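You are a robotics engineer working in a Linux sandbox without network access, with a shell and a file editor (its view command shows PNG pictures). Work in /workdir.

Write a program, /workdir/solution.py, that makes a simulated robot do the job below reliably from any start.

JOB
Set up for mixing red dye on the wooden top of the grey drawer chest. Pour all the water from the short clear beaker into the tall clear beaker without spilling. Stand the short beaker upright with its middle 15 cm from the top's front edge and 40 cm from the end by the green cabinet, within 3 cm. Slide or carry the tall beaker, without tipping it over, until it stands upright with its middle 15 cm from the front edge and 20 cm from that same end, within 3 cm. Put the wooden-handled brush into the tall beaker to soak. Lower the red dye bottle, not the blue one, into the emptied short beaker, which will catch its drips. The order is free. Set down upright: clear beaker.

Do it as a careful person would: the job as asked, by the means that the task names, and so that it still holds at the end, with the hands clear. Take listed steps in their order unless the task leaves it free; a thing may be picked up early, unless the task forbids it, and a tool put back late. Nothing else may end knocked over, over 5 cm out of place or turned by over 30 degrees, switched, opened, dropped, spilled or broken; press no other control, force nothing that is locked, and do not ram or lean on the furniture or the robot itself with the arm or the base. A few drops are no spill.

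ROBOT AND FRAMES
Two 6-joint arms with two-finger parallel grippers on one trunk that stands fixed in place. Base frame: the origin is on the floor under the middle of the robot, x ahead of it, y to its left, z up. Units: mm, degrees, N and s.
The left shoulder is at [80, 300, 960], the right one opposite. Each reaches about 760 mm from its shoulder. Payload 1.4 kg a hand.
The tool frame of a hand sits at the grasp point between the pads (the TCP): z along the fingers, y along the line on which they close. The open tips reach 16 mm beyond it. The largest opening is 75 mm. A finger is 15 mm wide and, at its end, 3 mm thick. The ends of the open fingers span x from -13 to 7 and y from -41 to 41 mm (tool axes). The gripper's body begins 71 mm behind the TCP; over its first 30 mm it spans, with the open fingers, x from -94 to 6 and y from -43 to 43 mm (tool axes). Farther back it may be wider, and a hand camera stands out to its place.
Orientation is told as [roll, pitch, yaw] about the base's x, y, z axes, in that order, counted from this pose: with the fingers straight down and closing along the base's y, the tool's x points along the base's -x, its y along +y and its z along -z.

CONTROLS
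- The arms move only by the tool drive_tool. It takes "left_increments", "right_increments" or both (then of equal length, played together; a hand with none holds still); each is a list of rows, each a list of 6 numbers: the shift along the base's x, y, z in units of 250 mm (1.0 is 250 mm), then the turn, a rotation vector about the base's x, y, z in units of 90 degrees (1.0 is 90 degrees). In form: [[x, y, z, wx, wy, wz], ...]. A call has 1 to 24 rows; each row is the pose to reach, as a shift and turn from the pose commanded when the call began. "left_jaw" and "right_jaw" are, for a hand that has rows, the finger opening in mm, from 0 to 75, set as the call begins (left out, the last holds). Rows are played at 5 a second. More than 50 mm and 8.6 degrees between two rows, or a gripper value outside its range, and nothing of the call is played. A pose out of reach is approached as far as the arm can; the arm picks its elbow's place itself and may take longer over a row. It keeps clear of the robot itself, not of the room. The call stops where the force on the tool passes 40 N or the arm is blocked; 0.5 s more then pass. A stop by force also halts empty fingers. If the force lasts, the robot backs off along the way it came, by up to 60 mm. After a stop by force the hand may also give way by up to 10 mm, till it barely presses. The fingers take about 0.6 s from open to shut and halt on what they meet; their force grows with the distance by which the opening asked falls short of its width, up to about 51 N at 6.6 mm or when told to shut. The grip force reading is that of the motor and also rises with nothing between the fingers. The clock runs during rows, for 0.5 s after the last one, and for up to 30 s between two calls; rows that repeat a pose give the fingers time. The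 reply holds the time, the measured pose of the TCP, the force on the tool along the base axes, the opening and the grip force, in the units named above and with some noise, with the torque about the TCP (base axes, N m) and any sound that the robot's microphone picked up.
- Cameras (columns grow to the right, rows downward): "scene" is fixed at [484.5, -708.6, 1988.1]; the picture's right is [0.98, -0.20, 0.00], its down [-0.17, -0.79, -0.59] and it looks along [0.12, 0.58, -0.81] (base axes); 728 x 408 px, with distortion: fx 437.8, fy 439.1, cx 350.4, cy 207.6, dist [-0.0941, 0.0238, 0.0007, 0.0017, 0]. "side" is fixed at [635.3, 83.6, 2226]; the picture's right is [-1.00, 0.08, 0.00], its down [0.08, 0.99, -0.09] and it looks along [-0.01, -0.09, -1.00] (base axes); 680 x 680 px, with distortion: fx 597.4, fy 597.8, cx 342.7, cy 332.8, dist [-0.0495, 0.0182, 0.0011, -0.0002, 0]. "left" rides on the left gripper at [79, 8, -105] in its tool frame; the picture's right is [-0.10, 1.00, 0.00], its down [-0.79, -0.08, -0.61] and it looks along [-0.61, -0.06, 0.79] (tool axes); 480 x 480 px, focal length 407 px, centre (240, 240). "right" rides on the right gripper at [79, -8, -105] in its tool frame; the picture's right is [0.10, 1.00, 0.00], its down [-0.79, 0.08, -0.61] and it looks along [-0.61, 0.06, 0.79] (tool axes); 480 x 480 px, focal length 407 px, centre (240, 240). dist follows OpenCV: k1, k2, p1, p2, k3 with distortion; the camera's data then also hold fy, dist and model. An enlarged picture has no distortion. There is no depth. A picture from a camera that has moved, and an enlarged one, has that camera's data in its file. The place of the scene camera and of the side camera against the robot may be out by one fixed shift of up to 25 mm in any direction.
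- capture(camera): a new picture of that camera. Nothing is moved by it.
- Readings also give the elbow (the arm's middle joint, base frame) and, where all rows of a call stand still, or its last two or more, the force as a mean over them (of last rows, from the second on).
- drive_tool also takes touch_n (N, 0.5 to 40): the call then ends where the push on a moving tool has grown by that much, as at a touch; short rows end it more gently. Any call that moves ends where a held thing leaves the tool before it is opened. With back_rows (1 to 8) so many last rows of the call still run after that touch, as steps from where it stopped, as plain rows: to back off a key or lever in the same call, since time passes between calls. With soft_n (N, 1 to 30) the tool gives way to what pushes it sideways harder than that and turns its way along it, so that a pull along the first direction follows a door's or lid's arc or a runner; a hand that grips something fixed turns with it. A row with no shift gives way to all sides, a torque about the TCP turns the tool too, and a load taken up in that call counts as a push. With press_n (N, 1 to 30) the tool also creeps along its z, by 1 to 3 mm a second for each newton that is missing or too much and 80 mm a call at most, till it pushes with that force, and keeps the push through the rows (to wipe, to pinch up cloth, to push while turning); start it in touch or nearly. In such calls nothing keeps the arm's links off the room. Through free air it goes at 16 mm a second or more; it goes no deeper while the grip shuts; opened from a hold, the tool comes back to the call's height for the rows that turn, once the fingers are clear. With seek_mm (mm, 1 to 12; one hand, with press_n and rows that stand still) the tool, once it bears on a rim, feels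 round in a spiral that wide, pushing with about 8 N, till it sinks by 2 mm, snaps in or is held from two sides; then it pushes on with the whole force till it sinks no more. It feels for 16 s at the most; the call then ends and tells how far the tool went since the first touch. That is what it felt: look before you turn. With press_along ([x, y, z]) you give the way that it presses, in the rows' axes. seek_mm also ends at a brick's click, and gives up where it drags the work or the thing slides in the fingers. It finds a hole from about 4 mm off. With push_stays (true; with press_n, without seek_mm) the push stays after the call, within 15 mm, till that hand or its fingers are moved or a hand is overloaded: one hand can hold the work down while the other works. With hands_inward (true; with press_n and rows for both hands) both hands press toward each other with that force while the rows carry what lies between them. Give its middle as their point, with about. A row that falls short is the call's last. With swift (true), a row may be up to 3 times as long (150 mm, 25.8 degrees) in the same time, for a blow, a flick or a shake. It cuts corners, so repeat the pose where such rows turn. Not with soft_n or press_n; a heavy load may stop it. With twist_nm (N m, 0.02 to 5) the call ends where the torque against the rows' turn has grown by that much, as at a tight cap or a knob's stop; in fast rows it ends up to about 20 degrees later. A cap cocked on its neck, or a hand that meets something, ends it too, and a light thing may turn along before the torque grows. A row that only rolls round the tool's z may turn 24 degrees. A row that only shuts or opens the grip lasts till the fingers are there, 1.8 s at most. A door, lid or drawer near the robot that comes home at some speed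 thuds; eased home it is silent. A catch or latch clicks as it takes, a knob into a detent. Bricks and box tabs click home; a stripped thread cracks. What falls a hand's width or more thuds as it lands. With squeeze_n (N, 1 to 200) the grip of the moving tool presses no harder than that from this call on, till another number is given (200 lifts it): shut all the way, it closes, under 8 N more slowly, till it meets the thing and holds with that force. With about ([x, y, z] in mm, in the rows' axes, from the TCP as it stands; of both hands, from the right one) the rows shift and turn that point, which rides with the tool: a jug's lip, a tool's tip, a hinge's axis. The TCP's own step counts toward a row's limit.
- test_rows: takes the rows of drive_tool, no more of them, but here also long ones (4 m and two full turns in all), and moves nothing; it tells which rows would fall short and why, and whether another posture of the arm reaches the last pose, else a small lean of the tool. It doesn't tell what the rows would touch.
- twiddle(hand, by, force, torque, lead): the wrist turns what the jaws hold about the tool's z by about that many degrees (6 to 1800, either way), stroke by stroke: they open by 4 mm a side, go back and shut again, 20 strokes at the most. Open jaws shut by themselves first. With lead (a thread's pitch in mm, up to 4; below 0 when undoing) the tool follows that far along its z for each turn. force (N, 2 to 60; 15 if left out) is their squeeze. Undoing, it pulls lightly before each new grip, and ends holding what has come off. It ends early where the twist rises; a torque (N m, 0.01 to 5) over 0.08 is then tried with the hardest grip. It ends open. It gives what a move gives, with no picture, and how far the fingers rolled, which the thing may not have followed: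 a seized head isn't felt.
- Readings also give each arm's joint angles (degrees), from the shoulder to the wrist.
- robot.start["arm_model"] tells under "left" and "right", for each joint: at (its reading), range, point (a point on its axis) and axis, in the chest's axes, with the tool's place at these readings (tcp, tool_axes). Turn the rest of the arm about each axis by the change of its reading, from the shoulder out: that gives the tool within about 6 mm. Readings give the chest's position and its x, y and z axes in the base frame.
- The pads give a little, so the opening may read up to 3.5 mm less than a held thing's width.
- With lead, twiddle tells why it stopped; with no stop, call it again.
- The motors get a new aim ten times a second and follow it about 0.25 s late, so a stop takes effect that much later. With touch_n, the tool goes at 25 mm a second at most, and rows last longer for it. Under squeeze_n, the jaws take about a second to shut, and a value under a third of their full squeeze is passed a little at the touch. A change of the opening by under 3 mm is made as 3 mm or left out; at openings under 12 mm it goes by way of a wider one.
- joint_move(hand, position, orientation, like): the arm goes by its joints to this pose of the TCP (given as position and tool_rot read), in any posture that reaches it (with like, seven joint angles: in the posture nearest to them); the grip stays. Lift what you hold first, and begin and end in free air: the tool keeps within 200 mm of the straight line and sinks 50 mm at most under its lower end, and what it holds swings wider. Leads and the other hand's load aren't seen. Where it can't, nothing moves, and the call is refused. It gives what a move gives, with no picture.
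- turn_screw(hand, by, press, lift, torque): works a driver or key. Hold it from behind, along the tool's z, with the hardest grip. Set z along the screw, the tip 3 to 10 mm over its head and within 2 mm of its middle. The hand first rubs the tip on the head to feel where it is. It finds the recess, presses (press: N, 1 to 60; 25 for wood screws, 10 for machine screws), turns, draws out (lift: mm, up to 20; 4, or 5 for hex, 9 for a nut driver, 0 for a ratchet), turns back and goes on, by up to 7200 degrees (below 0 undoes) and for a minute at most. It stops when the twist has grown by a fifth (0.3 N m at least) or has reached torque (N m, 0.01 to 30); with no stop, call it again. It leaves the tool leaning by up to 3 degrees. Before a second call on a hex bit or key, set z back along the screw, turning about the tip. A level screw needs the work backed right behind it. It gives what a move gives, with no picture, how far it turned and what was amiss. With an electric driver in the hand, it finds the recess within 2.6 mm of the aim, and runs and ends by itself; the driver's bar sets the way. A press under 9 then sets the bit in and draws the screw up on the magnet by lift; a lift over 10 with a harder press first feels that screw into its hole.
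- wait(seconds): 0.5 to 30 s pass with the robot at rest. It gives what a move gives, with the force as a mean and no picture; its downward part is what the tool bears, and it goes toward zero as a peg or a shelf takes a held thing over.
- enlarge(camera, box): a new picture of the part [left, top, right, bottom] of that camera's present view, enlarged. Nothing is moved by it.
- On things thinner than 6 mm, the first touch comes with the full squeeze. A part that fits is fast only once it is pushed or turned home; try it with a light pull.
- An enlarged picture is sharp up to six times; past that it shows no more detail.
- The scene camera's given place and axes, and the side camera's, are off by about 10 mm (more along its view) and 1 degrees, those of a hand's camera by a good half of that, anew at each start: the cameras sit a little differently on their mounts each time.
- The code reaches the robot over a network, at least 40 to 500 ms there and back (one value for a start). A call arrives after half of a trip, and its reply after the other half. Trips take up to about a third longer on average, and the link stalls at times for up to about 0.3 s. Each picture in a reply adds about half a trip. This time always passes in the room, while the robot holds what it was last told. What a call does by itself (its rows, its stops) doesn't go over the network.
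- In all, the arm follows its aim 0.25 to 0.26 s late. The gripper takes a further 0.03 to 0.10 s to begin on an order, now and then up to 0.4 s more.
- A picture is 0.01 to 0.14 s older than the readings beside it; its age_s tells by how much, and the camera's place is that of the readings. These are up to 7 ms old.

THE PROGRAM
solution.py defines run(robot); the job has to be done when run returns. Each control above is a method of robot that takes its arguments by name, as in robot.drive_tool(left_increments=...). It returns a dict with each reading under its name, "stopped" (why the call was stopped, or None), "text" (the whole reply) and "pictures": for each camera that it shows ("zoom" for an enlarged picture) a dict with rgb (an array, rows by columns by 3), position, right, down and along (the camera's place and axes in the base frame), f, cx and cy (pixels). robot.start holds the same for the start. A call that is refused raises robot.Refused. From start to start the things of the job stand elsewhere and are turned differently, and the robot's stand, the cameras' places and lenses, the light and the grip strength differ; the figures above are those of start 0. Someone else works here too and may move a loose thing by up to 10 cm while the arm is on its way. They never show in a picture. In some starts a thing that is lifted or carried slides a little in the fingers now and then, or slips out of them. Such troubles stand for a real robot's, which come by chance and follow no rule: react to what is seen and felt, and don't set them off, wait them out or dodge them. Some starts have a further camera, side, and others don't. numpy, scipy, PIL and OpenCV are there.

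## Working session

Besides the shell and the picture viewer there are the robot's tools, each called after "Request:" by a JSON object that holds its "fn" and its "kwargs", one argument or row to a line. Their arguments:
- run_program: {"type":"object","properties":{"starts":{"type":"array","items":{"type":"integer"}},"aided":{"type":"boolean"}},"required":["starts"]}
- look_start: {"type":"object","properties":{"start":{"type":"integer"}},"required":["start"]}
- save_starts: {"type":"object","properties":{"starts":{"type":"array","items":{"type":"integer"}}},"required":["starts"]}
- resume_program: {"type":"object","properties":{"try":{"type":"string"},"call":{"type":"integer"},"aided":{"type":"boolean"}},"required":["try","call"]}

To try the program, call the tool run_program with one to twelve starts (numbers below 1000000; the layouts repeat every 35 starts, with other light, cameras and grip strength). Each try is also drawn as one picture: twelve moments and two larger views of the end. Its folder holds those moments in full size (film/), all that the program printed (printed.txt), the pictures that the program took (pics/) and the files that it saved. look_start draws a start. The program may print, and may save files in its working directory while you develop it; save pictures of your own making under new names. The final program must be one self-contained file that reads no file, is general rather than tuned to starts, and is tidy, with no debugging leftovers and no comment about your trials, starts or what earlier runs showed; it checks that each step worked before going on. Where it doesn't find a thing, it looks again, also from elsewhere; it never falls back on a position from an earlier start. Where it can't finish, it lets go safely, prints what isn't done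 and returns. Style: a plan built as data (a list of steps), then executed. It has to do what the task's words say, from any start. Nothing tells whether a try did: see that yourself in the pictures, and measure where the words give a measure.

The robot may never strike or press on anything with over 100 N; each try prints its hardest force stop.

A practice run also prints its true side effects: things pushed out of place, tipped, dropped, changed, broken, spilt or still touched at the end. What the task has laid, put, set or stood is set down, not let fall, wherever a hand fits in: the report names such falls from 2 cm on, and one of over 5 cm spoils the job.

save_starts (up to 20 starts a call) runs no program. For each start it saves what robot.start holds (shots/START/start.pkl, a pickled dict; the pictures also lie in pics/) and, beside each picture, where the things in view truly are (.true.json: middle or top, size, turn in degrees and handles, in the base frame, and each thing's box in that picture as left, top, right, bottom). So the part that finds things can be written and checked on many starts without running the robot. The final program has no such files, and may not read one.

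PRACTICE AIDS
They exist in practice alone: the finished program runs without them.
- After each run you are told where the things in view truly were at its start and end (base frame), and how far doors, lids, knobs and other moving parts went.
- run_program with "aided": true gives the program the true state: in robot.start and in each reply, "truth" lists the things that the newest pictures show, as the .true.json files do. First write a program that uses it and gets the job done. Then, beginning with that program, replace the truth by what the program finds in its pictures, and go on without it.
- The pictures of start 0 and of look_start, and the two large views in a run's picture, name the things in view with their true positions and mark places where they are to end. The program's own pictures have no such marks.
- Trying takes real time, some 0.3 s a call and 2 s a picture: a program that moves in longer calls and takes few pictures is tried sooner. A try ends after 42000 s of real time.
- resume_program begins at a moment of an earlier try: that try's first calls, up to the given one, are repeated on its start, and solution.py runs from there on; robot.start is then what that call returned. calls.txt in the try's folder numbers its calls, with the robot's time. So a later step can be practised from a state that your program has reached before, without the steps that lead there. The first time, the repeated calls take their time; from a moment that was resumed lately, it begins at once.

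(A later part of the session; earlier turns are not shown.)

Request:
{"fn": "run_program", "kwargs": {
  "starts": [14,24,21],
  "aided": true
}}

```text
start 14: the program ran to its end; ended at 188 s after 108 calls; force stops 0; side effects: none; picture: runs/008_start14/film.png
truly, at the start (base frame, mm): rinse beaker middle [581.0, 190.0, 970.0], turned 91.0 degrees; measuring beaker middle [598.0, 66.0, 995.0], turned 5.0 degrees; pattern chest top top [663.0, 98.0, 920.0], turned -90.0 degrees; cement brush middle [374.0, 160.0, 928.0], turned -101.0 degrees; dye bottle middle [689.0, 310.0, 985.0], turned -1.0 degrees; counter pattern middle [511.0, -285.0, 921.0], turned -90.0 degrees; pattern chest size thirty-five drawer middle [555.0, 98.0, 799.0], slid to 0.0 (shut 0.0, open 437.0)
truly, at the end (base frame, mm): rinse beaker middle [529.0, 219.0, 970.0], turned 66.0 degrees; measuring beaker middle [507.0, 433.0, 995.0], turned 63.0 degrees; pattern chest top top [663.0, 98.0, 920.0], turned -90.0 degrees; cement brush middle [511.0, 435.0, 1018.0], turned -154.0 degrees; dye bottle middle [534.0, 217.0, 989.0], turned -11.0 degrees; counter pattern middle [511.0, -285.0, 921.0], turned -90.0 degrees; dye bottle middle [775.0, 453.0, 985.0], turned 90.0 degrees
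truly, parts that move: pattern chest size thirty-five drawer slides from 0 (shut) to 437 (open) mm: 0 at the start, 0 to 0 on the way, 0 at the end; pattern chest size thirty-six drawer slides from 0 (shut) to 437 (open) mm: 0 at the start, 0 to 0 on the way, 0 at the end; pattern chest size thirty-seven drawer slides from 0 (shut) to 437 (open) mm: 0 at the start, 0 to 0 on the way, 0 at the end
.1 -0.5  0.3] lead [0. 0. 0. 0. 0. 0.] F [-9.0, -1.3, -3.7] w 56.0 []
grip 121.5 [685.3, 310.2, 1044.2] err [ 0.3  0.2  1.6 -0.  -0.2 -0.1] lead [ 1.  0. -3.  0.  1. -0.] F [-8.5, -0.7, -3.4] w 56.0 []
shut 123.6 [685.9, 309.3, 1044.3] err [ 0.9 -0.7  1.7  0.1  0.1 -0. ] lead [ 1.  0. -3.  0.  1. -0.] F [-5.9, 0.2, -0.2] w 25.2 []
lift 125.8 [680.1, 309.7, 1058.0] err [ -4.9  -0.3 -19.6  -0.1   3.7  -0.1] lead [ 1.  0. -3.  0.  1. -0.] F [-11.4, -0.4, -6.8] w 25.2 []
lift 130.1 [686.0, 310.4, 1070.4] err [ 1.   0.4 -7.2 -0.  -0.2 -0.1] lead [ 4.  1. 25.  0. -5. -0.] F [8.3, 1.0, 0.3] w 25.2 []
believed [[ 689.  311. 1011.]] [([690.0, 310.0, 1009.0], 0, [944.0, 1074.0])]
over 136.3 [520.6, 219.8, 1164.0] err [ 0.8 -0.   1.7  0.3 -0.5 -0.1] lead [ 2. -2. 23. -1. -4. -1.] F [4.4, -0.8, 0.2] w 25.2 []
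believed [[ 524.  220. 1105.]] [([524.0, 220.0, 1104.0], 1, [1039.0, 1170.0])]
down 143.4 [524.1, 218.5, 1048.5] err [ 4.3 -1.3 -0.8 -0.6 -4.9 -0.2] lead [ 2. -2.  0. -1. -4. -1.] F [1.8, -0.1, 2.9] w 25.2 []
open 146.2 [523.9, 218.9, 1048.6] err [ 4.1 -0.9 -0.7 -0.6 -5.1 -0.1] lead [0. 0. 0. 0. 0. 0.] F [0.1, -1.1, -1.2] w 56.2 []
goal [523. 220. 925.] [([534.0, 217.0, 989.0], 0, [924.0, 1054.0])]
===== brush left 2.053393177914212 85.0
look 154.1 [388.8, 231.8, 982.6] err [ 0.8 -0.2  1.7  0.5 -0.8 -0.5] lead [0. 0. 0. 0. 0. 0.] F [-2.5, -0.1, -0.8] w 40.2 []
grip 159.5 [387.8, 229.9, 935.4] err [-0.1 -1.4  0.4 -0.2 -0.1  0.3] lead [-1. -1. -4. -1.  1.  0.] F [0.8, -0.9, 4.0] w 40.2 []
shut 161.4 [387.3, 230.0, 935.5] err [-0.6 -1.3  0.5 -0.2  0.   0.1] lead [-1. -1. -4. -1.  1.  0.] F [-0.9, 0.0, 1.1] w 17.2 []
lift 163.6 [386.0, 231.4, 960.7] err [-1.9  0.1 -9.3 -0.2  1.2  0.3] lead [-1. -1. -4. -1.  1.  0.] F [-0.6, 0.0, -1.6] w 17.2 []
lift 164.7 [388.0, 230.8, 969.5] err [ 0.1 -0.5 -0.5 -0.2  0.4  0.3] lead [ 1. -1.  6. -0. -0.  0.] F [-0.9, 0.3, -3.1] w 17.2 []
believed [[375. 161. 962.]] [([375.0, 161.0, 962.0], 0, [953.0, 970.0])]
over 173.6 [500.2, 431.0, 1252.7] err [ 0.4  0.3 -0.6  0.3  0.2  0.1] lead [-2.  1.  7.  1. -1.  0.] F [2.5, 1.0, 1.5] w 17.2 []
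believed [[ 507.  434. 1181.]] [([506.0, 434.0, 1181.0], 91, [1086.0, 1275.0])]
down 181.2 [498.1, 430.9, 1089.4] err [-1.7  0.2 -0.9  0.7 -1.6 -0. ] lead [-2.  1.  0.  1. -1.  0.] F [-2.3, 0.5, 2.5] w 17.2 []
open 183.9 [498.2, 430.6, 1089.6] err [-1.6 -0.1 -0.7  0.7 -1.7  0. ] lead [0. 0. 0. 0. 0. 0.] F [1.2, -0.1, 0.9] w 40.0 []
goal [507. 433. 925.] [([511.0, 435.0, 1018.0], 90, [924.0, 1112.0])]

start 24: the program ran to its end; ended at 181 s after 110 calls; force stops 0; side effects: none; picture: runs/008_start24/film.png
truly, at the start (base frame, mm): rinse beaker middle [563.0, -13.0, 970.0], turned 177.0 degrees; measuring beaker middle [598.0, -182.0, 995.0], turned -85.0 degrees; pattern chest top top [623.0, -104.0, 920.0], turned -89.0 degrees; cement brush middle [343.0, 113.0, 928.0], turned 92.0 degrees; dye bottle middle [666.0, 160.0, 985.0], turned -12.0 degrees; counter pattern middle [482.0, -376.0, 921.0], turned -89.0 degrees; dye bottle middle [721.0, 370.0, 985.0], turned 91.0 degrees
truly, at the end (base frame, mm): rinse beaker middle [466.0, 24.0, 970.0], turned -162.0 degrees; measuring beaker middle [590.0, -107.0, 995.0], turned -83.0 degrees; pattern chest top top [623.0, -104.0, 920.0], turned -89.0 degrees; cement brush middle [577.0, -116.0, 1018.0], turned -23.0 degrees; dye bottle middle [467.0, 19.0, 989.0], turned -34.0 degrees; counter pattern middle [482.0, -376.0, 921.0], turned -89.0 degrees; pattern chest size thirty-five drawer middle [515.0, -107.0, 799.0], slid to 0.0 (shut 0.0, open 437.0); felt piece middle [776.0, -299.0, 921.0], its own corners [[886.0, -391.0, 921.0], [869.0, -194.0, 921.0], [671.0, -210.0, 921.0], [688.0, -406.0, 921.0]], 100% lying open; pattern chest size thirty-six drawer middle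 [515.0, -107.0, 692.0], slid to 0.0 (shut 0.0, open 437.0)
truly, parts that move: pattern chest size thirty-five drawer slides from 0 (shut) to 437 (open) mm: 0 at the start, 0 to 0 on the way, 0 at the end; pattern chest size thirty-six drawer slides from 0 (shut) to 437 (open) mm: 0 at the start, 0 to 0 on the way, 0 at the end
 0. 0. 0. 0.] F [-6.8, 1.9, -2.5] w 56.0 []
grip 113.0 [661.7, 159.4, 1044.0] err [-0.4 -1.3  1.4 -0.  -0.2 -0.2] lead [ 1. -1. -4.  0.  0. -1.] F [-9.6, 2.2, -3.4] w 56.0 []
shut 114.8 [662.1, 159.9, 1044.7] err [ 0.  -0.8  2.1  0.4 -0.5 -0.5] lead [ 1. -1. -4.  0.  0. -1.] F [-4.4, 0.4, -0.1] w 25.3 []
lift 117.0 [655.8, 161.3, 1056.9] err [ -6.3   0.6 -20.7   1.4   3.5  -0.5] lead [ 1. -1. -4.  0.  0. -1.] F [-13.4, 3.1, -8.4] w 25.3 []
lift 118.0 [663.2, 159.2, 1075.6] err [ 1.1 -1.5 -2.   0.2  0.7 -0.1] lead [ 8. -1. 17. -1. -3. -0.] F [0.2, 0.5, -1.5] w 25.3 []
believed [[ 666.  159. 1016.]] [([665.0, 155.0, 1014.0], 2, [948.0, 1081.0])]
over 126.3 [463.3, 29.8, 1160.9] err [-0.  -0.4 -1.8  0.   0.3  0. ] lead [ 3. -1. 25. -3. -4.  0.] F [1.0, -1.3, -2.3] w 25.3 []
believed [[ 467.   29. 1101.]] [([461.0, 20.0, 1099.0], 1, [1034.0, 1165.0])]
down 132.9 [467.9, 28.3, 1048.5] err [ 4.6 -1.9 -1.2 -3.1 -4.3  0.3] lead [ 3. -1.  0. -3. -4.  0.] F [0.3, -0.9, 2.8] w 25.0 []
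open 135.5 [467.9, 28.2, 1048.6] err [ 4.6 -2.  -1.1 -3.  -4.4  0.3] lead [0. 0. 0. 0. 0. 0.] F [-0.3, -0.4, 0.1] w 56.0 []
goal [467.  29. 925.] [([467.0, 19.0, 989.0], 0, [924.0, 1054.0])]
===== brush left 4.308070586411281 100.0
look 142.1 [344.2, 44.2, 982.1] err [-1.2  0.6  1.3 -0.4  0.2  0.4] lead [0. 0. 0. 0. 0. 0.] F [-4.4, 4.0, -2.4] w 40.0 []
grip 150.8 [346.0, 41.8, 937.6] err [ 0.5 -0.5  2.7 -0.1 -0.3  0.1] lead [ -2.   2. -15.   2.   2.  -0.] F [-1.5, 1.3, 6.4] w 40.0 []
shut 152.6 [346.6, 41.9, 937.6] err [ 1.1 -0.4  2.7 -0.2 -0.2  0. ] lead [ -2.   2. -15.   2.   2.  -0.] F [-1.4, 0.6, 6.2] w 17.3 []
lift 154.7 [343.5, 45.6, 954.2] err [ -2.    3.3 -15.7   1.7   1.8   0. ] lead [ -2.   2. -15.   2.   2.  -0.] F [-3.6, 2.4, -2.8] w 17.3 []
lift 156.7 [345.7, 42.1, 971.3] err [ 0.2 -0.2  1.4 -0.1 -0.1 -0.1] lead [-0. -2.  7. -1. -1. -0.] F [-0.4, -0.9, -0.8] w 17.0 []
believed [[342. 113. 962.]] [([332.0, 112.0, 961.0], 0, [953.0, 969.0])]
over 168.4 [581.7, -104.4, 1252.9] err [ 0.3 -1.7 -0.3  0.2  0.  -0.4] lead [ 1. -6. -5.  0.  0. -1.] F [-2.1, 1.3, 0.1] w 17.0 []
believed [[ 590. -109. 1182.]] [([578.0, -110.0, 1185.0], 89, [1091.0, 1280.0])]
down 174.8 [581.5, -106.2, 1091.7] err [ 0.1 -3.5  1.5  0.2 -0.1 -0.6] lead [ 1. -6.  0.  0.  0. -1.] F [-0.7, -0.9, 1.5] w 17.0 []
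open 177.6 [581.8, -105.8, 1091.8] err [ 0.4 -3.1  1.6  0.2 -0.1 -0.6] lead [0. 0. 0. 0. 0. 0.] F [-1.5, 1.0, -0.1] w 40.0 []
goal [ 590. -107.  925.] [([577.0, -116.0, 1018.0], 90, [924.0, 1112.0])]

start 21: the program ran to its end; ended at 225 s after 106 calls; force stops 0; side effects: none; picture: runs/008_start21/film.png
truly, at the start (base frame, mm): rinse beaker middle [592.0, -442.0, 970.0], turned -91.0 degrees; measuring beaker middle [584.0, -622.0, 995.0], turned 174.0 degrees; pattern chest top top [654.0, -621.0, 920.0], turned -93.0 degrees; cement brush middle [416.0, -249.0, 928.0], turned -101.0 degrees; dye bottle middle [709.0, -128.0, 985.0], turned -50.0 degrees; pattern chest size thirty-five drawer middle [546.0, -614.0, 799.0], slid to 0.0 (shut 0.0, open 437.0)
truly, at the end (base frame, mm): rinse beaker middle [512.0, -483.0, 970.0], turned -116.0 degrees; measuring beaker middle [518.0, -283.0, 995.0], turned -148.0 degrees; pattern chest top top [654.0, -621.0, 920.0], turned -93.0 degrees; cement brush middle [530.0, -281.0, 1018.0], turned -178.0 degrees; dye bottle middle [517.0, -483.0, 989.0], turned -84.0 degrees; dye bottle middle [793.0, -131.0, 985.0], turned 87.0 degrees
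truly, parts that move: pattern chest size thirty-five drawer slides from 0 (shut) to 437 (open) mm: 0 at the start, 0 to 0 on the way, 0 at the end; pattern chest size thirty-six drawer slides from 0 (shut) to 437 (open) mm: 0 at the start, 0 to 0 on the way, 0 at the end; pattern chest size thirty-seven drawer slides from 0 (shut) to 437 (open) mm: 0 at the start, 0 to 0 on the way, 0 at the end; findings cabinet laces drawer slides from 0 (shut) to 250 (open) mm: 0 at the start, 0 to 0 on the way, 0 at the end; findings cabinet bobbins drawer slides from 0 (shut) to 250 (open) mm: 0 at the start, 0 to 0 on the way, 0 at the end
F [-0.2, 0.3, 1.1] w 55.9 []
grip 142.1 [705.6, -129.0, 1043.0] err [ 0.6 -0.3  1.1  0.1  0.  -0.1] lead [ 3. -2. -6.  0.  1.  0.] F [-8.3, -2.2, -2.6] w 55.9 []
shut 144.5 [706.8, -129.6, 1047.3] err [ 1.8 -0.9  5.4  0.5 -0.4 -0.1] lead [ 3. -2. -6.  0.  1.  0.] F [-5.6, -2.0, 0.2] w 25.2 []
lift 147.0 [701.5, -130.7, 1050.7] err [ -3.5  -2.  -26.2  -0.8   4.1   0. ] lead [ 3. -2. -6.  0.  1.  0.] F [-10.5, -2.9, -4.5] w 25.2 []
lift 152.6 [704.1, -129.0, 1064.3] err [ -0.9  -0.3 -12.6  -0.1   0.4  -0.1] lead [ 2.  0. 25.  1. -5. -0.] F [9.3, 2.4, -0.5] w 25.2 []
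believed [[ 705. -128. 1002.]] [([705.0, -130.0, 1000.0], 3, [933.0, 1066.0])]
over 163.4 [509.1, -484.4, 1164.0] err [-1.2 -0.1 -1.3  1.   0.  -0.3] lead [-1. -2. 24. -2. -4. -0.] F [4.6, -2.2, 1.3] w 25.2 []
believed [[ 512. -483. 1102.]] [([511.0, -480.0, 1102.0], 2, [1036.0, 1168.0])]
down 172.1 [507.9, -485.2, 1051.0] err [-2.4 -0.9 -1.3 -1.6 -4.5 -0.1] lead [-1. -2.  0. -2. -4. -0.] F [-1.4, 0.4, 2.7] w 25.2 []
open 175.6 [507.9, -485.0, 1051.3] err [-2.4 -0.7 -1.  -1.5 -4.6 -0.1] lead [0. 0. 0. 0. 0. 0.] F [-0.5, -0.8, 0.4] w 56.4 []
goal [ 513. -484.  925.] [([517.0, -483.0, 989.0], 0, [924.0, 1054.0])]
===== brush right 2.660428593166489 95.0
look 185.2 [428.5, -180.4, 982.5] err [-1.  -0.8  1.6  0.1 -0.6 -0.3] lead [0. 0. 0. 0. 0. 0.] F [-5.1, -1.9, -2.7] w 40.3 []
grip 192.3 [430.1, -179.1, 936.5] err [ 0.5 -0.2  1.5  0.1 -0.3 -0. ] lead [ 0.  0. -3. -0.  0.  0.] F [0.7, 0.1, 2.1] w 40.3 []
shut 194.6 [430.0, -178.8, 936.1] err [ 0.4  0.1  1.1 -0.1 -0.4 -0. ] lead [ 0.  0. -3. -0.  0.  0.] F [-2.9, -1.7, -0.1] w 17.2 []
lift 197.1 [428.9, -179.2, 967.5] err [-0.7 -0.3 -2.5 -0.1  0.1  0.2] lead [ 0.  0. -3. -0.  0.  0.] F [-6.7, -3.4, -3.5] w 17.2 []
lift 197.1 [428.9, -179.2, 967.5] err [-0.7 -0.3 -2.5 -0.1  0.1  0.2] lead [ 0.  0. -3. -0.  0.  0.] F [-6.7, -3.4, -3.5] w 17.2 []
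believed [[ 415. -249.  960.]] [([417.0, -249.0, 960.0], 1, [951.0, 968.0])]
over 207.5 [511.0, -283.4, 1252.9] err [ 1.1 -0.1 -0.7  0.3 -0.2  0.2] lead [-2. -1.  7.  1. -2.  0.] F [3.0, 0.8, 0.8] w 17.2 []
believed [[ 519. -283. 1181.]] [([524.0, -281.0, 1175.0], 90, [1081.0, 1269.0])]
down 216.5 [507.6, -283.0, 1094.5] err [-2.3  0.3  3.9  0.4 -3.   0.2] lead [-2. -1.  0.  1. -2.  0.] F [-1.0, 0.6, 2.7] w 17.2 []
open 220.4 [507.5, -282.5, 1095.1] err [-2.4  0.8  4.5  0.4 -3.1  0.3] lead [0. 0. 0. 0. 0. 0.] F [1.1, -0.5, 0.0] w 40.0 []
goal [ 518. -283.  925.] [([530.0, -281.0, 1018.0], 90, [924.0, 1112.0])]
```

```bash
cd /workdir && ls && ls src dev runs && wc -l src/*.py dev/*.py && cat src/10_geom.py
```

```text
dev
pics
runs
shots
solution.py
src
start0
v
dev:
base.py
bottle_fit.py
dbg.py
e1.py
e2.py
e3.py
e4.py
feas.py
kin0.py
lay.py
lib0.py
mk.sh
mont.py
ov.py
sheet.py

runs:
003_start0
004_start0
005_start0
006_start0
007_start15
008_start14
008_start21
008_start24

src:
10_geom.py
20_plan.py
25_route.py
40_arm.py
  238 src/10_geom.py
  144 src/20_plan.py
   46 src/25_route.py
   76 src/40_arm.py
   17 dev/base.py
   13 dev/bottle_fit.py
   26 dev/dbg.py
   15 dev/e1.py
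   20 dev/e2.py
   49 dev/e3.py
   28 dev/e4.py
   13 dev/feas.py
   36 dev/kin0.py
   17 dev/lay.py
   40 dev/lib0.py
   15 dev/mont.py
   19 dev/ov.py
   11 dev/sheet.py
  823 total
"""Set up for mixing red dye on the drawer chest.

Both beakers are wider than the jaws, so they are pinched by the wall; the bottle is
taken by its cap and the brush by the end of its handle. The fixed cameras find the top
and the things on it, a hand's camera guides each grip. Units are mm and degrees; a pose
is a 4 x 4 matrix in the base frame.
"""
import itertools
from dataclasses import dataclass

import cv2
import numpy as np
from scipy import ndimage, optimize
from scipy.spatial.transform import Rotation

# ---------------------------------------------------------------------------- the job

# The top's frame starts at its front corner by the green cabinet: x runs along the
# front edge and y towards the wall.
TOP_HEIGHT = 920.0
TOP_SIZE = (1060.0, 640.0)
TALL, SHORT, RED, BLUE, BRUSH = ("tall beaker", "short beaker", "red bottle", "blue bottle",
                                 "brush")
BEAKERS = (TALL, SHORT)
FLOOR_THICKNESS = 5.0

# A thing's frame starts at the middle of its foot (the brush's: of its bristles' end),
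# with z along its axis. Profiles list (z, radius).
BOTTLE_PROFILE = ((0, 25.5), (90, 25.5), (108, 11), (114, 11), (114.1, 13), (130, 13))
PROFILES = {
    TALL: ((0, 42.5), (150, 50)),
    SHORT: ((0, 34), (100, 40)),
    RED: BOTTLE_PROFILE,
    BLUE: BOTTLE_PROFILE,
    BRUSH: ((0, 14), (58, 14), (58.1, 8.5), (188, 8.5)),
}
HEIGHT = {name: profile[-1][0] for name, profile in PROFILES.items()}
BRUSH_AXIS_HEIGHT = 8.0

# --------------------------------------------------------------------------- geometry

UP = np.array([0.0, 0.0, 1.0])
FINGERS_DOWN = np.diag([-1.0, 1.0, -1.0, 1.0])


def shift(x, y, z):
    """Translation(s); the arguments broadcast."""
    offset = np.stack(np.broadcast_arrays(x, y, z), -1)
    pose = np.broadcast_to(np.eye(4), offset.shape[:-1] + (4, 4)).copy()
    pose[..., :3, 3] = offset
    return pose


def turn(axis, degrees):
    """Rotation(s) about the axis 'x', 'y' or 'z'."""
    i, j = {"x": (1, 2), "y": (2, 0), "z": (0, 1)}[axis]
    angle = np.radians(degrees)
    pose = np.broadcast_to(np.eye(4), np.shape(angle) + (4, 4)).copy()
    pose[..., i, i] = pose[..., j, j] = np.cos(angle)
    pose[..., j, i] = np.sin(angle)
    pose[..., i, j] = -np.sin(angle)
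    return pose


def moved(pose, offset, spin=(0.0, 0.0, 0.0)):
    """The pose shifted, and turned about its own origin, in base axes."""
    result = pose.copy()
    result[:3, :3] = Rotation.from_rotvec(spin, degrees=True).as_matrix() @ pose[:3, :3]
    result[:3, 3] += offset
    return result


def difference(start, end):
    """The shift and the rotation vector that lead from one pose to another."""
    spin = Rotation.from_matrix(end[:3, :3] @ start[:3, :3].T).as_rotvec(degrees=True)
    return end[:3, 3] - start[:3, 3], spin


def between(start, end, step, turn_step):
    """Evenly spaced poses after start, up to and including end."""
    offset, spin = difference(start, end)
    count = int(max(np.linalg.norm(offset) / step, np.linalg.norm(spin) / turn_step)) + 1
    share = np.arange(1, count + 1)[:, None] / count
    poses = shift(*(start[:3, 3] + share * offset).T)
    poses[:, :3, :3] = (Rotation.from_rotvec(share * spin, degrees=True).as_matrix()
                        @ start[:3, :3])
    return poses


def along(waypoints, step, turn_step):
    return np.concatenate([between(a, b, step, turn_step)
                           for a, b in zip(waypoints, waypoints[1:])])


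def transform(pose, points):
    """Points (n, 3) under a pose or a stack of poses."""
    return (np.asarray(points, float) @ np.swapaxes(pose[..., :3, :3], -1, -2)
            + pose[..., None, :3, 3])


def inverse(pose):
    return np.linalg.inv(pose)


def unit(vectors):
    return vectors / np.maximum(np.linalg.norm(vectors, axis=-1, keepdims=True), 1e-9)


def heading(vector):
    return np.degrees(np.arctan2(vector[1], vector[0]))


def lean(pose):
    """The angle between a thing's axis and the vertical."""
    return np.degrees(np.arccos(np.clip(pose[2, 2], -1, 1)))


def apart(a, b):
    """The level distance between the origins of two poses."""
    return np.linalg.norm(a[:2, 3] - b[:2, 3])


def standing(x, y):
    return shift(x, y, TOP_HEIGHT)


def lying(x, y, direction):
    """The brush flat on the top, its handle pointing that way from the bristles' end."""
    return (shift(x, y, TOP_HEIGHT + BRUSH_AXIS_HEIGHT) @ turn("z", direction)
            @ turn("y", 90.0))


def circle(radius, z, count):
    angle = np.arange(count) * 2 * np.pi / count
    return np.stack([radius * np.cos(angle), radius * np.sin(angle), np.full(count, z)], 1)


def radius_at(name, z):
    return np.interp(z, *np.transpose(PROFILES[name]))


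# ------------------------------------------------------------------ reach and clearance

SHOULDERS = {"left": np.array([60.0, 300.0, 960.0]), "right": np.array([60.0, -300.0, 960.0])}
UPPER_ARM, FOREARM, FOREARM_SET, SHOULDER_OFFSET, WRIST_LINK = 264.0, 252.2, 13.75, 20.0, 74.0
TCP_FROM_WRIST = np.array([44.0, 0.0, 166.3])
REST = {side: shift(285.0, shoulder[1], 1015.0) @ turn("y", -55.0) @ FINGERS_DOWN
        for side, shoulder in SHOULDERS.items()}


def posture(side, tools):
    """For tool poses (n, 4, 4): the degrees left to the nearest joint limit, and the
    places of the elbow and of the forearm's end."""
    wrist = tools[:, :3, 3] - tools[:, :3, :3] @ TCP_FROM_WRIST - SHOULDERS[side]
    outward = unit(wrist * [1, 1, 0])
    normal = np.cross(UP, outward)
    tool_x, tool_z = tools[:, :3, 0], tools[:, :3, 2]
    pitch = np.arctan2((tool_z * outward).sum(1), tool_z[:, 2]) % (2 * np.pi)
    link = outward * np.sin(pitch)[:, None] + UP * np.cos(pitch)[:, None]
    forearm_end = wrist - WRIST_LINK * link
    out, up = (forearm_end * outward).sum(1) - SHOULDER_OFFSET, forearm_end[:, 2]
    span = np.hypot(out, up)
    bend = np.arccos(np.clip((span ** 2 - UPPER_ARM ** 2 - FOREARM ** 2)
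                             / (2 * UPPER_ARM * FOREARM), -1, 1))
    lift = np.arctan2(out, up) - np.arctan2(FOREARM * np.sin(bend),
                                            UPPER_ARM + FOREARM * np.cos(bend))
    swing = np.arcsin(np.clip((tool_z * normal).sum(1), -1, 1))
    roll = np.arccos(np.clip((np.cross(normal, link) * tool_x).sum(1), -1, 1))
    slack = np.min([
        100 - np.abs(np.degrees(np.arctan2(wrist[:, 1], wrist[:, 0]))),
        np.degrees(lift) + 70,
        170 - FOREARM_SET - np.degrees(bend),
        (UPPER_ARM + FOREARM - span) / 2,
        88 - np.abs(np.degrees(pitch - lift - bend) - FOREARM_SET),
        75 - np.abs(np.degrees(swing)),
        118 - np.degrees(roll),
    ], axis=0)
    elbow = (outward * (SHOULDER_OFFSET + UPPER_ARM * np.sin(lift))[:, None]
             + UP * UPPER_ARM * np.cos(lift)[:, None])
    return slack, elbow + SHOULDERS[side], forearm_end + SHOULDERS[side]


def finger_spheres(jaw):
    """Rows of (x, y, z, radius) in the tool frame."""
    one = ((-1, 2, 10, 6), (-2, 3, -6, 8), (-5, 8, -28, 12), (-9, 12, -54, 16),
           (-32, 8, -44, 15), (-58, 8, -62, 14))
    return np.array([(x, sign * (jaw / 2 + y), z, r) for x, y, z, r in one for sign in (-1, 1)])


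HAND_SPHERES = np.array(
    [(x, y, -90, 21) for x in (-14, -44, -74) for y in (-27, 0, 27)]
    + [(-44, 0, -125, 36), (-44, 0, -166, 40), (10, 0, -125, 10), (35, 0, -120, 10),
       (58, 0, -115, 12), (84, 0, -112, 22)], float)


def thing_spheres(name):
    levels = np.linspace(0, HEIGHT[name], int(HEIGHT[name] / 30) + 2)
    rings = np.concatenate([circle(radius_at(name, z), z, 12) for z in levels])
    return np.column_stack([rings, np.zeros(len(rings))])


def distance_to(name, pose, points):
    """The distance of points from a thing, taken as solid; negative inside."""
    local = (points - pose[:3, 3]) @ pose[:3, :3]
    z = local[..., 2]
    side = np.hypot(local[..., 0], local[..., 1]) - radius_at(name, z)
    end = np.maximum(z - HEIGHT[name], -z)
    return (np.hypot(np.maximum(side, 0), np.maximum(end, 0))
            + np.minimum(np.maximum(side, end), 0))


@dataclass
class Scene:
    """The top's pose and the poses of the things on it."""
    top: np.ndarray
    things: dict

    def spot(self, x, y):
        return standing(*transform(self.top, [(x, y, 0)])[0, :2])

    def with_thing(self, name, pose):
        return Scene(self.top, {**self.things, name: pose})

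    def without(self, *names):
        return Scene(self.top, {n: p for n, p in self.things.items() if n not in names})

    def gap(self, side, points, radii, floor=True):
        """The least gap from spheres (n, k) to the things, the wall, the cabinet, the
        other hand at rest and, if asked, the top."""
        local = (points - self.top[:3, 3]) @ self.top[:3, :3]
        other = REST["right" if side == "left" else "left"][:3, 3] - (90, 0, 0)
        gaps = [TOP_SIZE[1] - local[..., 1],
                np.maximum(local[..., 0] + 50, 60 - local[..., 1]),
                np.linalg.norm((points - other)[..., :2], axis=-1) - 120]
        gaps += [distance_to(name, pose, points) for name, pose in self.things.items()]
        if floor:
            gaps.append(local[..., 2])
        return (np.min(gaps, axis=0) - radii).min(axis=1)
```

```bash
cd /workdir && cat src/20_plan.py src/25_route.py src/40_arm.py
```

```text
# --------------------------------------------------------------------------- planning

IMPOSSIBLE = 1e4
JAW = {TALL: 40.0, SHORT: 38.0, RED: 56.0, BLUE: 56.0, BRUSH: 40.0}
BRUSH_GRIP = 166.0
CARRY_HEIGHT = 35.0
SPINS = np.arange(0.0, 360.0, 10.0)

# The short beaker's tilt, and how far its lip then lies inside and above the tall rim.
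POUR_CURVE = np.array([(0, -24, 45), (15, -4, 55), (30, 16, 64), (45, 28, 57), (60, 32, 45),
                       (75, 34, 36), (90, 36, 32), (104, 38, 36)], float)


def strain(side, scene, tools, jaw, target=None, load=None, on_top=False):
    """A cost for each tool pose, rising as the joint limits or obstacles come near.

    The fingers may touch the target. load is (name, its pose in the tool frame). With
    on_top the fingers and the load may touch the top as well.
    """
    shape = tools.shape[:-2]
    tools = tools.reshape(-1, 4, 4)
    slack, elbow, forearm_end = posture(side, tools)
    cost = np.full(len(tools), IMPOSSIBLE)
    reached = slack > 0.5
    if not reached.any():
        return cost.reshape(shape)
    tools, elbow, forearm_end = tools[reached], elbow[reached], forearm_end[reached]
    share = np.linspace(0, 1, 5)[None, :, None]
    forearm = elbow[:, None] * share + forearm_end[:, None] * (1 - share)
    free = finger_spheres(jaw)
    if load:
        carried = thing_spheres(load[0])
        carried[:, :3] = transform(load[1], carried[:, :3])
        free = np.concatenate([free, carried])
    gap = np.min([
        scene.gap(side, forearm, 42.0),
        scene.gap(side, transform(tools, HAND_SPHERES[:, :3]), HAND_SPHERES[:, 3]),
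        scene.without(target).gap(side, transform(tools, free[:, :3]), free[:, 3], not on_top),
    ], axis=0)
    cost[reached] = np.where(gap < 3, IMPOSSIBLE,
                             (np.maximum(28 - gap, 0) / 5) ** 2
                             + (np.maximum(8 - slack[reached], 0) / 1.5) ** 2)
    return cost.reshape(shape)


def grips(name):
    """The ways to hold a thing: tool poses in its frame, and a cost for each."""
    if name in BEAKERS:
        pitch, hand = (a.ravel() for a in np.meshgrid(np.arange(25.0, 77, 3), (-1, 1)))
        # A long, level finger would wedge the curved wall out of the pinch.
        length = np.interp(pitch, (30, 45, 60), (46, 39, 33))
        depth = length / 2 * np.cos(np.radians(pitch))
        wall = radius_at(name, HEIGHT[name] - depth) - 3
        tools = (shift(0.0, hand * wall, HEIGHT[name] - depth) @ turn("x", -3.0 * hand)
                 @ turn("y", -pitch) @ FINGERS_DOWN @ shift(-7.0, 0.0, length / 2 - 16))
        return tools, (np.maximum(pitch - 38, 0) / 8) ** 2
    if name == BRUSH:
        pitch = np.arange(55.0, 116, 5)
        tools = (shift(0.0, 0.0, BRUSH_GRIP) @ turn("y", -pitch) @ FINGERS_DOWN
                 @ shift(0.0, 0.0, -7.0))
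        return tools, ((pitch - 82) / 15) ** 2
    pitch = np.arange(30.0, 86, 5)
    tools = (shift(0.0, 0.0, HEIGHT[name] - 8.5) @ turn("y", -pitch) @ FINGERS_DOWN
             @ shift(1.0, 0.0, -4.0))
    return tools, ((pitch - 50) / 20) ** 2


def approach(name, things, grip):
    """The tool poses for looking at a thing, for hovering over it and for gripping it."""
    tools = things @ grip
    if name == BRUSH:
        look = shift(0.0, 0.0, 38.0) @ tools @ shift(0.0, 0.0, -8.0)
        return look, shift(0.0, 0.0, 22.0) @ tools, tools
    if name in BEAKERS:
        hover = shift(-8.0, 0.0, 12 - 44 * grip[..., 2, 2]) @ grip
        look = shift(-60.0, -0.8 * grip[..., 1, 3], 4.0) @ hover
        return things @ look, things @ hover, tools
    return things @ shift(-70.0, 0.0, 8.0) @ grip, things @ shift(-30.0, 0.0, 6.0) @ grip, tools


def pouring(tall, facing, hand, tilts):
    """The short beaker's poses at these tilts. It is held on the side `hand` (+1: its
    y side), and its x axis keeps the direction `facing`."""
    inside, above = (np.interp(tilts, POUR_CURVE[:, 0], POUR_CURVE[:, k]) for k in (1, 2))
    lip = shift(0.0, hand * (radius_at(TALL, HEIGHT[TALL]) - inside), HEIGHT[TALL] + above)
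    from_lip = shift(0.0, hand * radius_at(SHORT, HEIGHT[SHORT]), -HEIGHT[SHORT])
    return shift(*tall[:3, 3]) @ turn("z", facing) @ lip @ turn("x", hand * tilts) @ from_lip


def awkwardness(side, things):
    """A small cost for reaching round a thing instead of straight at it."""
    outward = unit((things[..., :3, 3] - SHOULDERS[side]) * [1, 1, 0])
    return 6 * (1 - (outward * things[..., :3, 0]).sum(-1))


def attitudes(name, pose):
    """A thing's pose spun about its own axis, which changes nothing but where a grip
    comes from, and a cost for each spin."""
    if lean(pose) > 45:
        roll = np.arange(-30.0, 31, 5)
        return pose @ turn("z", roll), (roll / 10) ** 2
    return pose @ turn("z", SPINS), np.zeros(len(SPINS))


def pick_costs(side, scene, name, tools):
    """The costs (spins, grips) of taking a thing, and the thing's pose for each spin."""
    poses, spin_cost = attitudes(name, scene.things[name])
    things = poses[:, None]
    look, hover, grip = approach(name, things, tools)
    lifted = shift(0.0, 0.0, CARRY_HEIGHT) @ grip
    cost = np.max([strain(side, scene, look, JAW[name]),
                   strain(side, scene, np.stack([hover, lifted]), JAW[name], name).max(0),
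                   strain(side, scene, grip, JAW[name], name, on_top=True)], axis=0)
    return cost + spin_cost[:, None] + (name != BRUSH) * awkwardness(side, things), poses


def entry_height(container):
    return HEIGHT[container] + 18 - FLOOR_THICKNESS if container else CARRY_HEIGHT


def put_costs(side, scene, name, tools, place, container=None):
    """The costs (spins, grips) of putting a held thing at a place and letting go."""
    poses, spin_cost = attitudes(name, place)
    down = poses[:, None] @ tools
    over = shift(0.0, 0.0, entry_height(container)) @ down
    clear = approach(name, poses[:, None], tools)[1]
    cost = np.max([
        strain(side, scene.without(name), over, JAW[name]),
        strain(side, scene.without(name), np.stack([down, clear]), JAW[name], container,
               on_top=True).max(0)], axis=0)
    return cost + spin_cost[:, None] + (lean(place) < 45) * awkwardness(side, poses[:, None]), poses


def pour_costs(side, scene, tools):
    """The costs (facings, grips) of emptying the held short beaker into the tall one."""
    cost = np.empty((len(SPINS), len(tools)))
    others = scene.without(SHORT)
    for k, grip in enumerate(tools):
        things = pouring(scene.things[TALL], SPINS[:, None], np.sign(grip[1, 3]), POUR_CURVE[:, 0])
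        cost[:, k] = (strain(side, others, things @ grip, 10.0, TALL, (SHORT, inverse(grip))).max(1)
                      + awkwardness(side, things[:, 0]))
    return cost


def route(side, scene, start, end, jaw, load=None, upright=False):
    """Waypoints from start to end that keep clear of everything, or None.

    Straight and raised ways are tried along with random detours. With upright, the tool
    turns about the vertical only.
    """
    def cost_of(waypoints):
        poses = along(waypoints, 14.0, 7.0)
        cost = strain(side, scene, poses, jaw, load=load)
        if cost[0] >= IMPOSSIBLE and len(cost) > 4:
            cost = cost[3:]
        return cost.max() + 0.3 * cost.sum() + 0.25 * len(poses)

    def detour(share):
        offset, spin = difference(start, end)
        pose = moved(start, share * offset, share * spin)
        jump = random.normal(0, 1, 3) * (80, 80, 60) + (-25, 0, 35)
        pose = moved(pose, jump, UP * random.normal(0, 15))
        if upright:
            return pose
        return moved(pose, np.zeros(3), random.normal(0, 8, 3) - pose[:3, 1] * random.normal(10, 15))

    random = np.random.default_rng(0)
    ways = [[start, end]]
    for height in range(1020, 1280, 30):
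        ways.append([start] + [moved(pose, UP * max(height - pose[2, 3], 0))
                               for pose in (start, end)] + [end])
    best = min(ways, key=cost_of)
    least = cost_of(best)
    for attempt in range(1500):
        if attempt > 250 and least < IMPOSSIBLE:
            break
        if attempt % 2 and len(best) > 2:
            way = list(best)
            k = random.integers(1, len(way) - 1)
            spin = random.normal(0, 5, 3) * (UP if upright else 1)
            way[k] = moved(way[k], random.normal(0, 20, 3), spin)
        else:
            shares = np.sort(random.uniform(0, 1, random.integers(1, 4)))
            way = [start] + [detour(share) for share in shares] + [end]
        cost = cost_of(way)
        if cost < least:
            best, least = way, cost
    return best if least < IMPOSSIBLE else None


# ------------------------------------------------------------------------------ moving

class Setback(Exception):
    """A step did not go as planned; the job goes on from a fresh look."""


class Arm:
    """One arm. Its joints are soft, so the command is kept apart from the reading."""

    def __init__(self, robot, side):
        self.robot, self.side = robot, side
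        self.reading = robot.start
        self.command = self.pose
        self.jaw = self.width
        self.lead = np.zeros(6)

    @property
    def pose(self):
        rotation = Rotation.from_euler("xyz", self.reading[f"{self.side}_tool_rot"], degrees=True)
        pose = shift(*self.reading[f"{self.side}_position"])
        pose[:3, :3] = rotation.as_matrix()
        return pose @ FINGERS_DOWN

    @property
    def width(self):
        return self.reading[f"{self.side}_gripper_width"]

    def play(self, poses, **options):
        """Send one row for each pose, led by what the arm is known to trail."""
        for first in range(0, len(poses), 24):
            aims = [moved(pose, self.lead[:3], self.lead[3:]) for pose in poses[first:first + 24]]
            rows = [(np.concatenate(difference(self.command, aim)) / np.repeat((250, 90), 3)).tolist()
                    for aim in aims]
            self.reading = self.robot.drive_tool(
                **{f"{self.side}_increments": rows, f"{self.side}_jaw": self.jaw}, **options)
            self.command = aims[-1]
            if self.reading["stopped"] or "out of reach" in self.reading["text"]:
                self.command, self.lead = self.pose, np.zeros(6)
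                raise Setback(f"the {self.side} arm stopped short: "
                              f"{self.reading['stopped'] or 'out of reach'}")

    def follow(self, waypoints, step=30.0, turn_step=6.5):
        """Go through the waypoints from the pose last aimed at, easing in and out."""
        start = moved(self.command, -self.lead[:3], -self.lead[3:])
        fine = along([start, *waypoints], step / 8, turn_step / 8)
        done, chosen = 0, []
        while done < len(fine):
            left = len(fine) - done
            done += min(8, 3 + done // 2, max(2, left // 2), left)
            chosen.append(fine[done - 1])
        self.play(chosen)

    def settle(self, target, tolerance=2.0):
        """Lead the command until the reading lies at the target."""
        for _ in range(4):
            offset, spin = difference(self.pose, target)
            if np.linalg.norm(offset) < tolerance and np.linalg.norm(spin) < 1.5:
                return
            self.lead = np.clip(self.lead + np.concatenate([offset, spin]),
                                -np.repeat((25, 5), 3), np.repeat((25, 5), 3))
            self.play([target] * 2)

    def go(self, target, step=15.0, tolerance=2.0):
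        self.follow([target], step)
        self.settle(target, tolerance)

    def relax(self):
        """Stop pressing or pulling: aim where the hand is."""
        self.lead = np.zeros(6)
        self.follow([self.pose])

    def set_jaw(self, opening, **options):
        self.jaw = opening
        self.play([moved(self.command, -self.lead[:3], -self.lead[3:])] * 5, **options)
```

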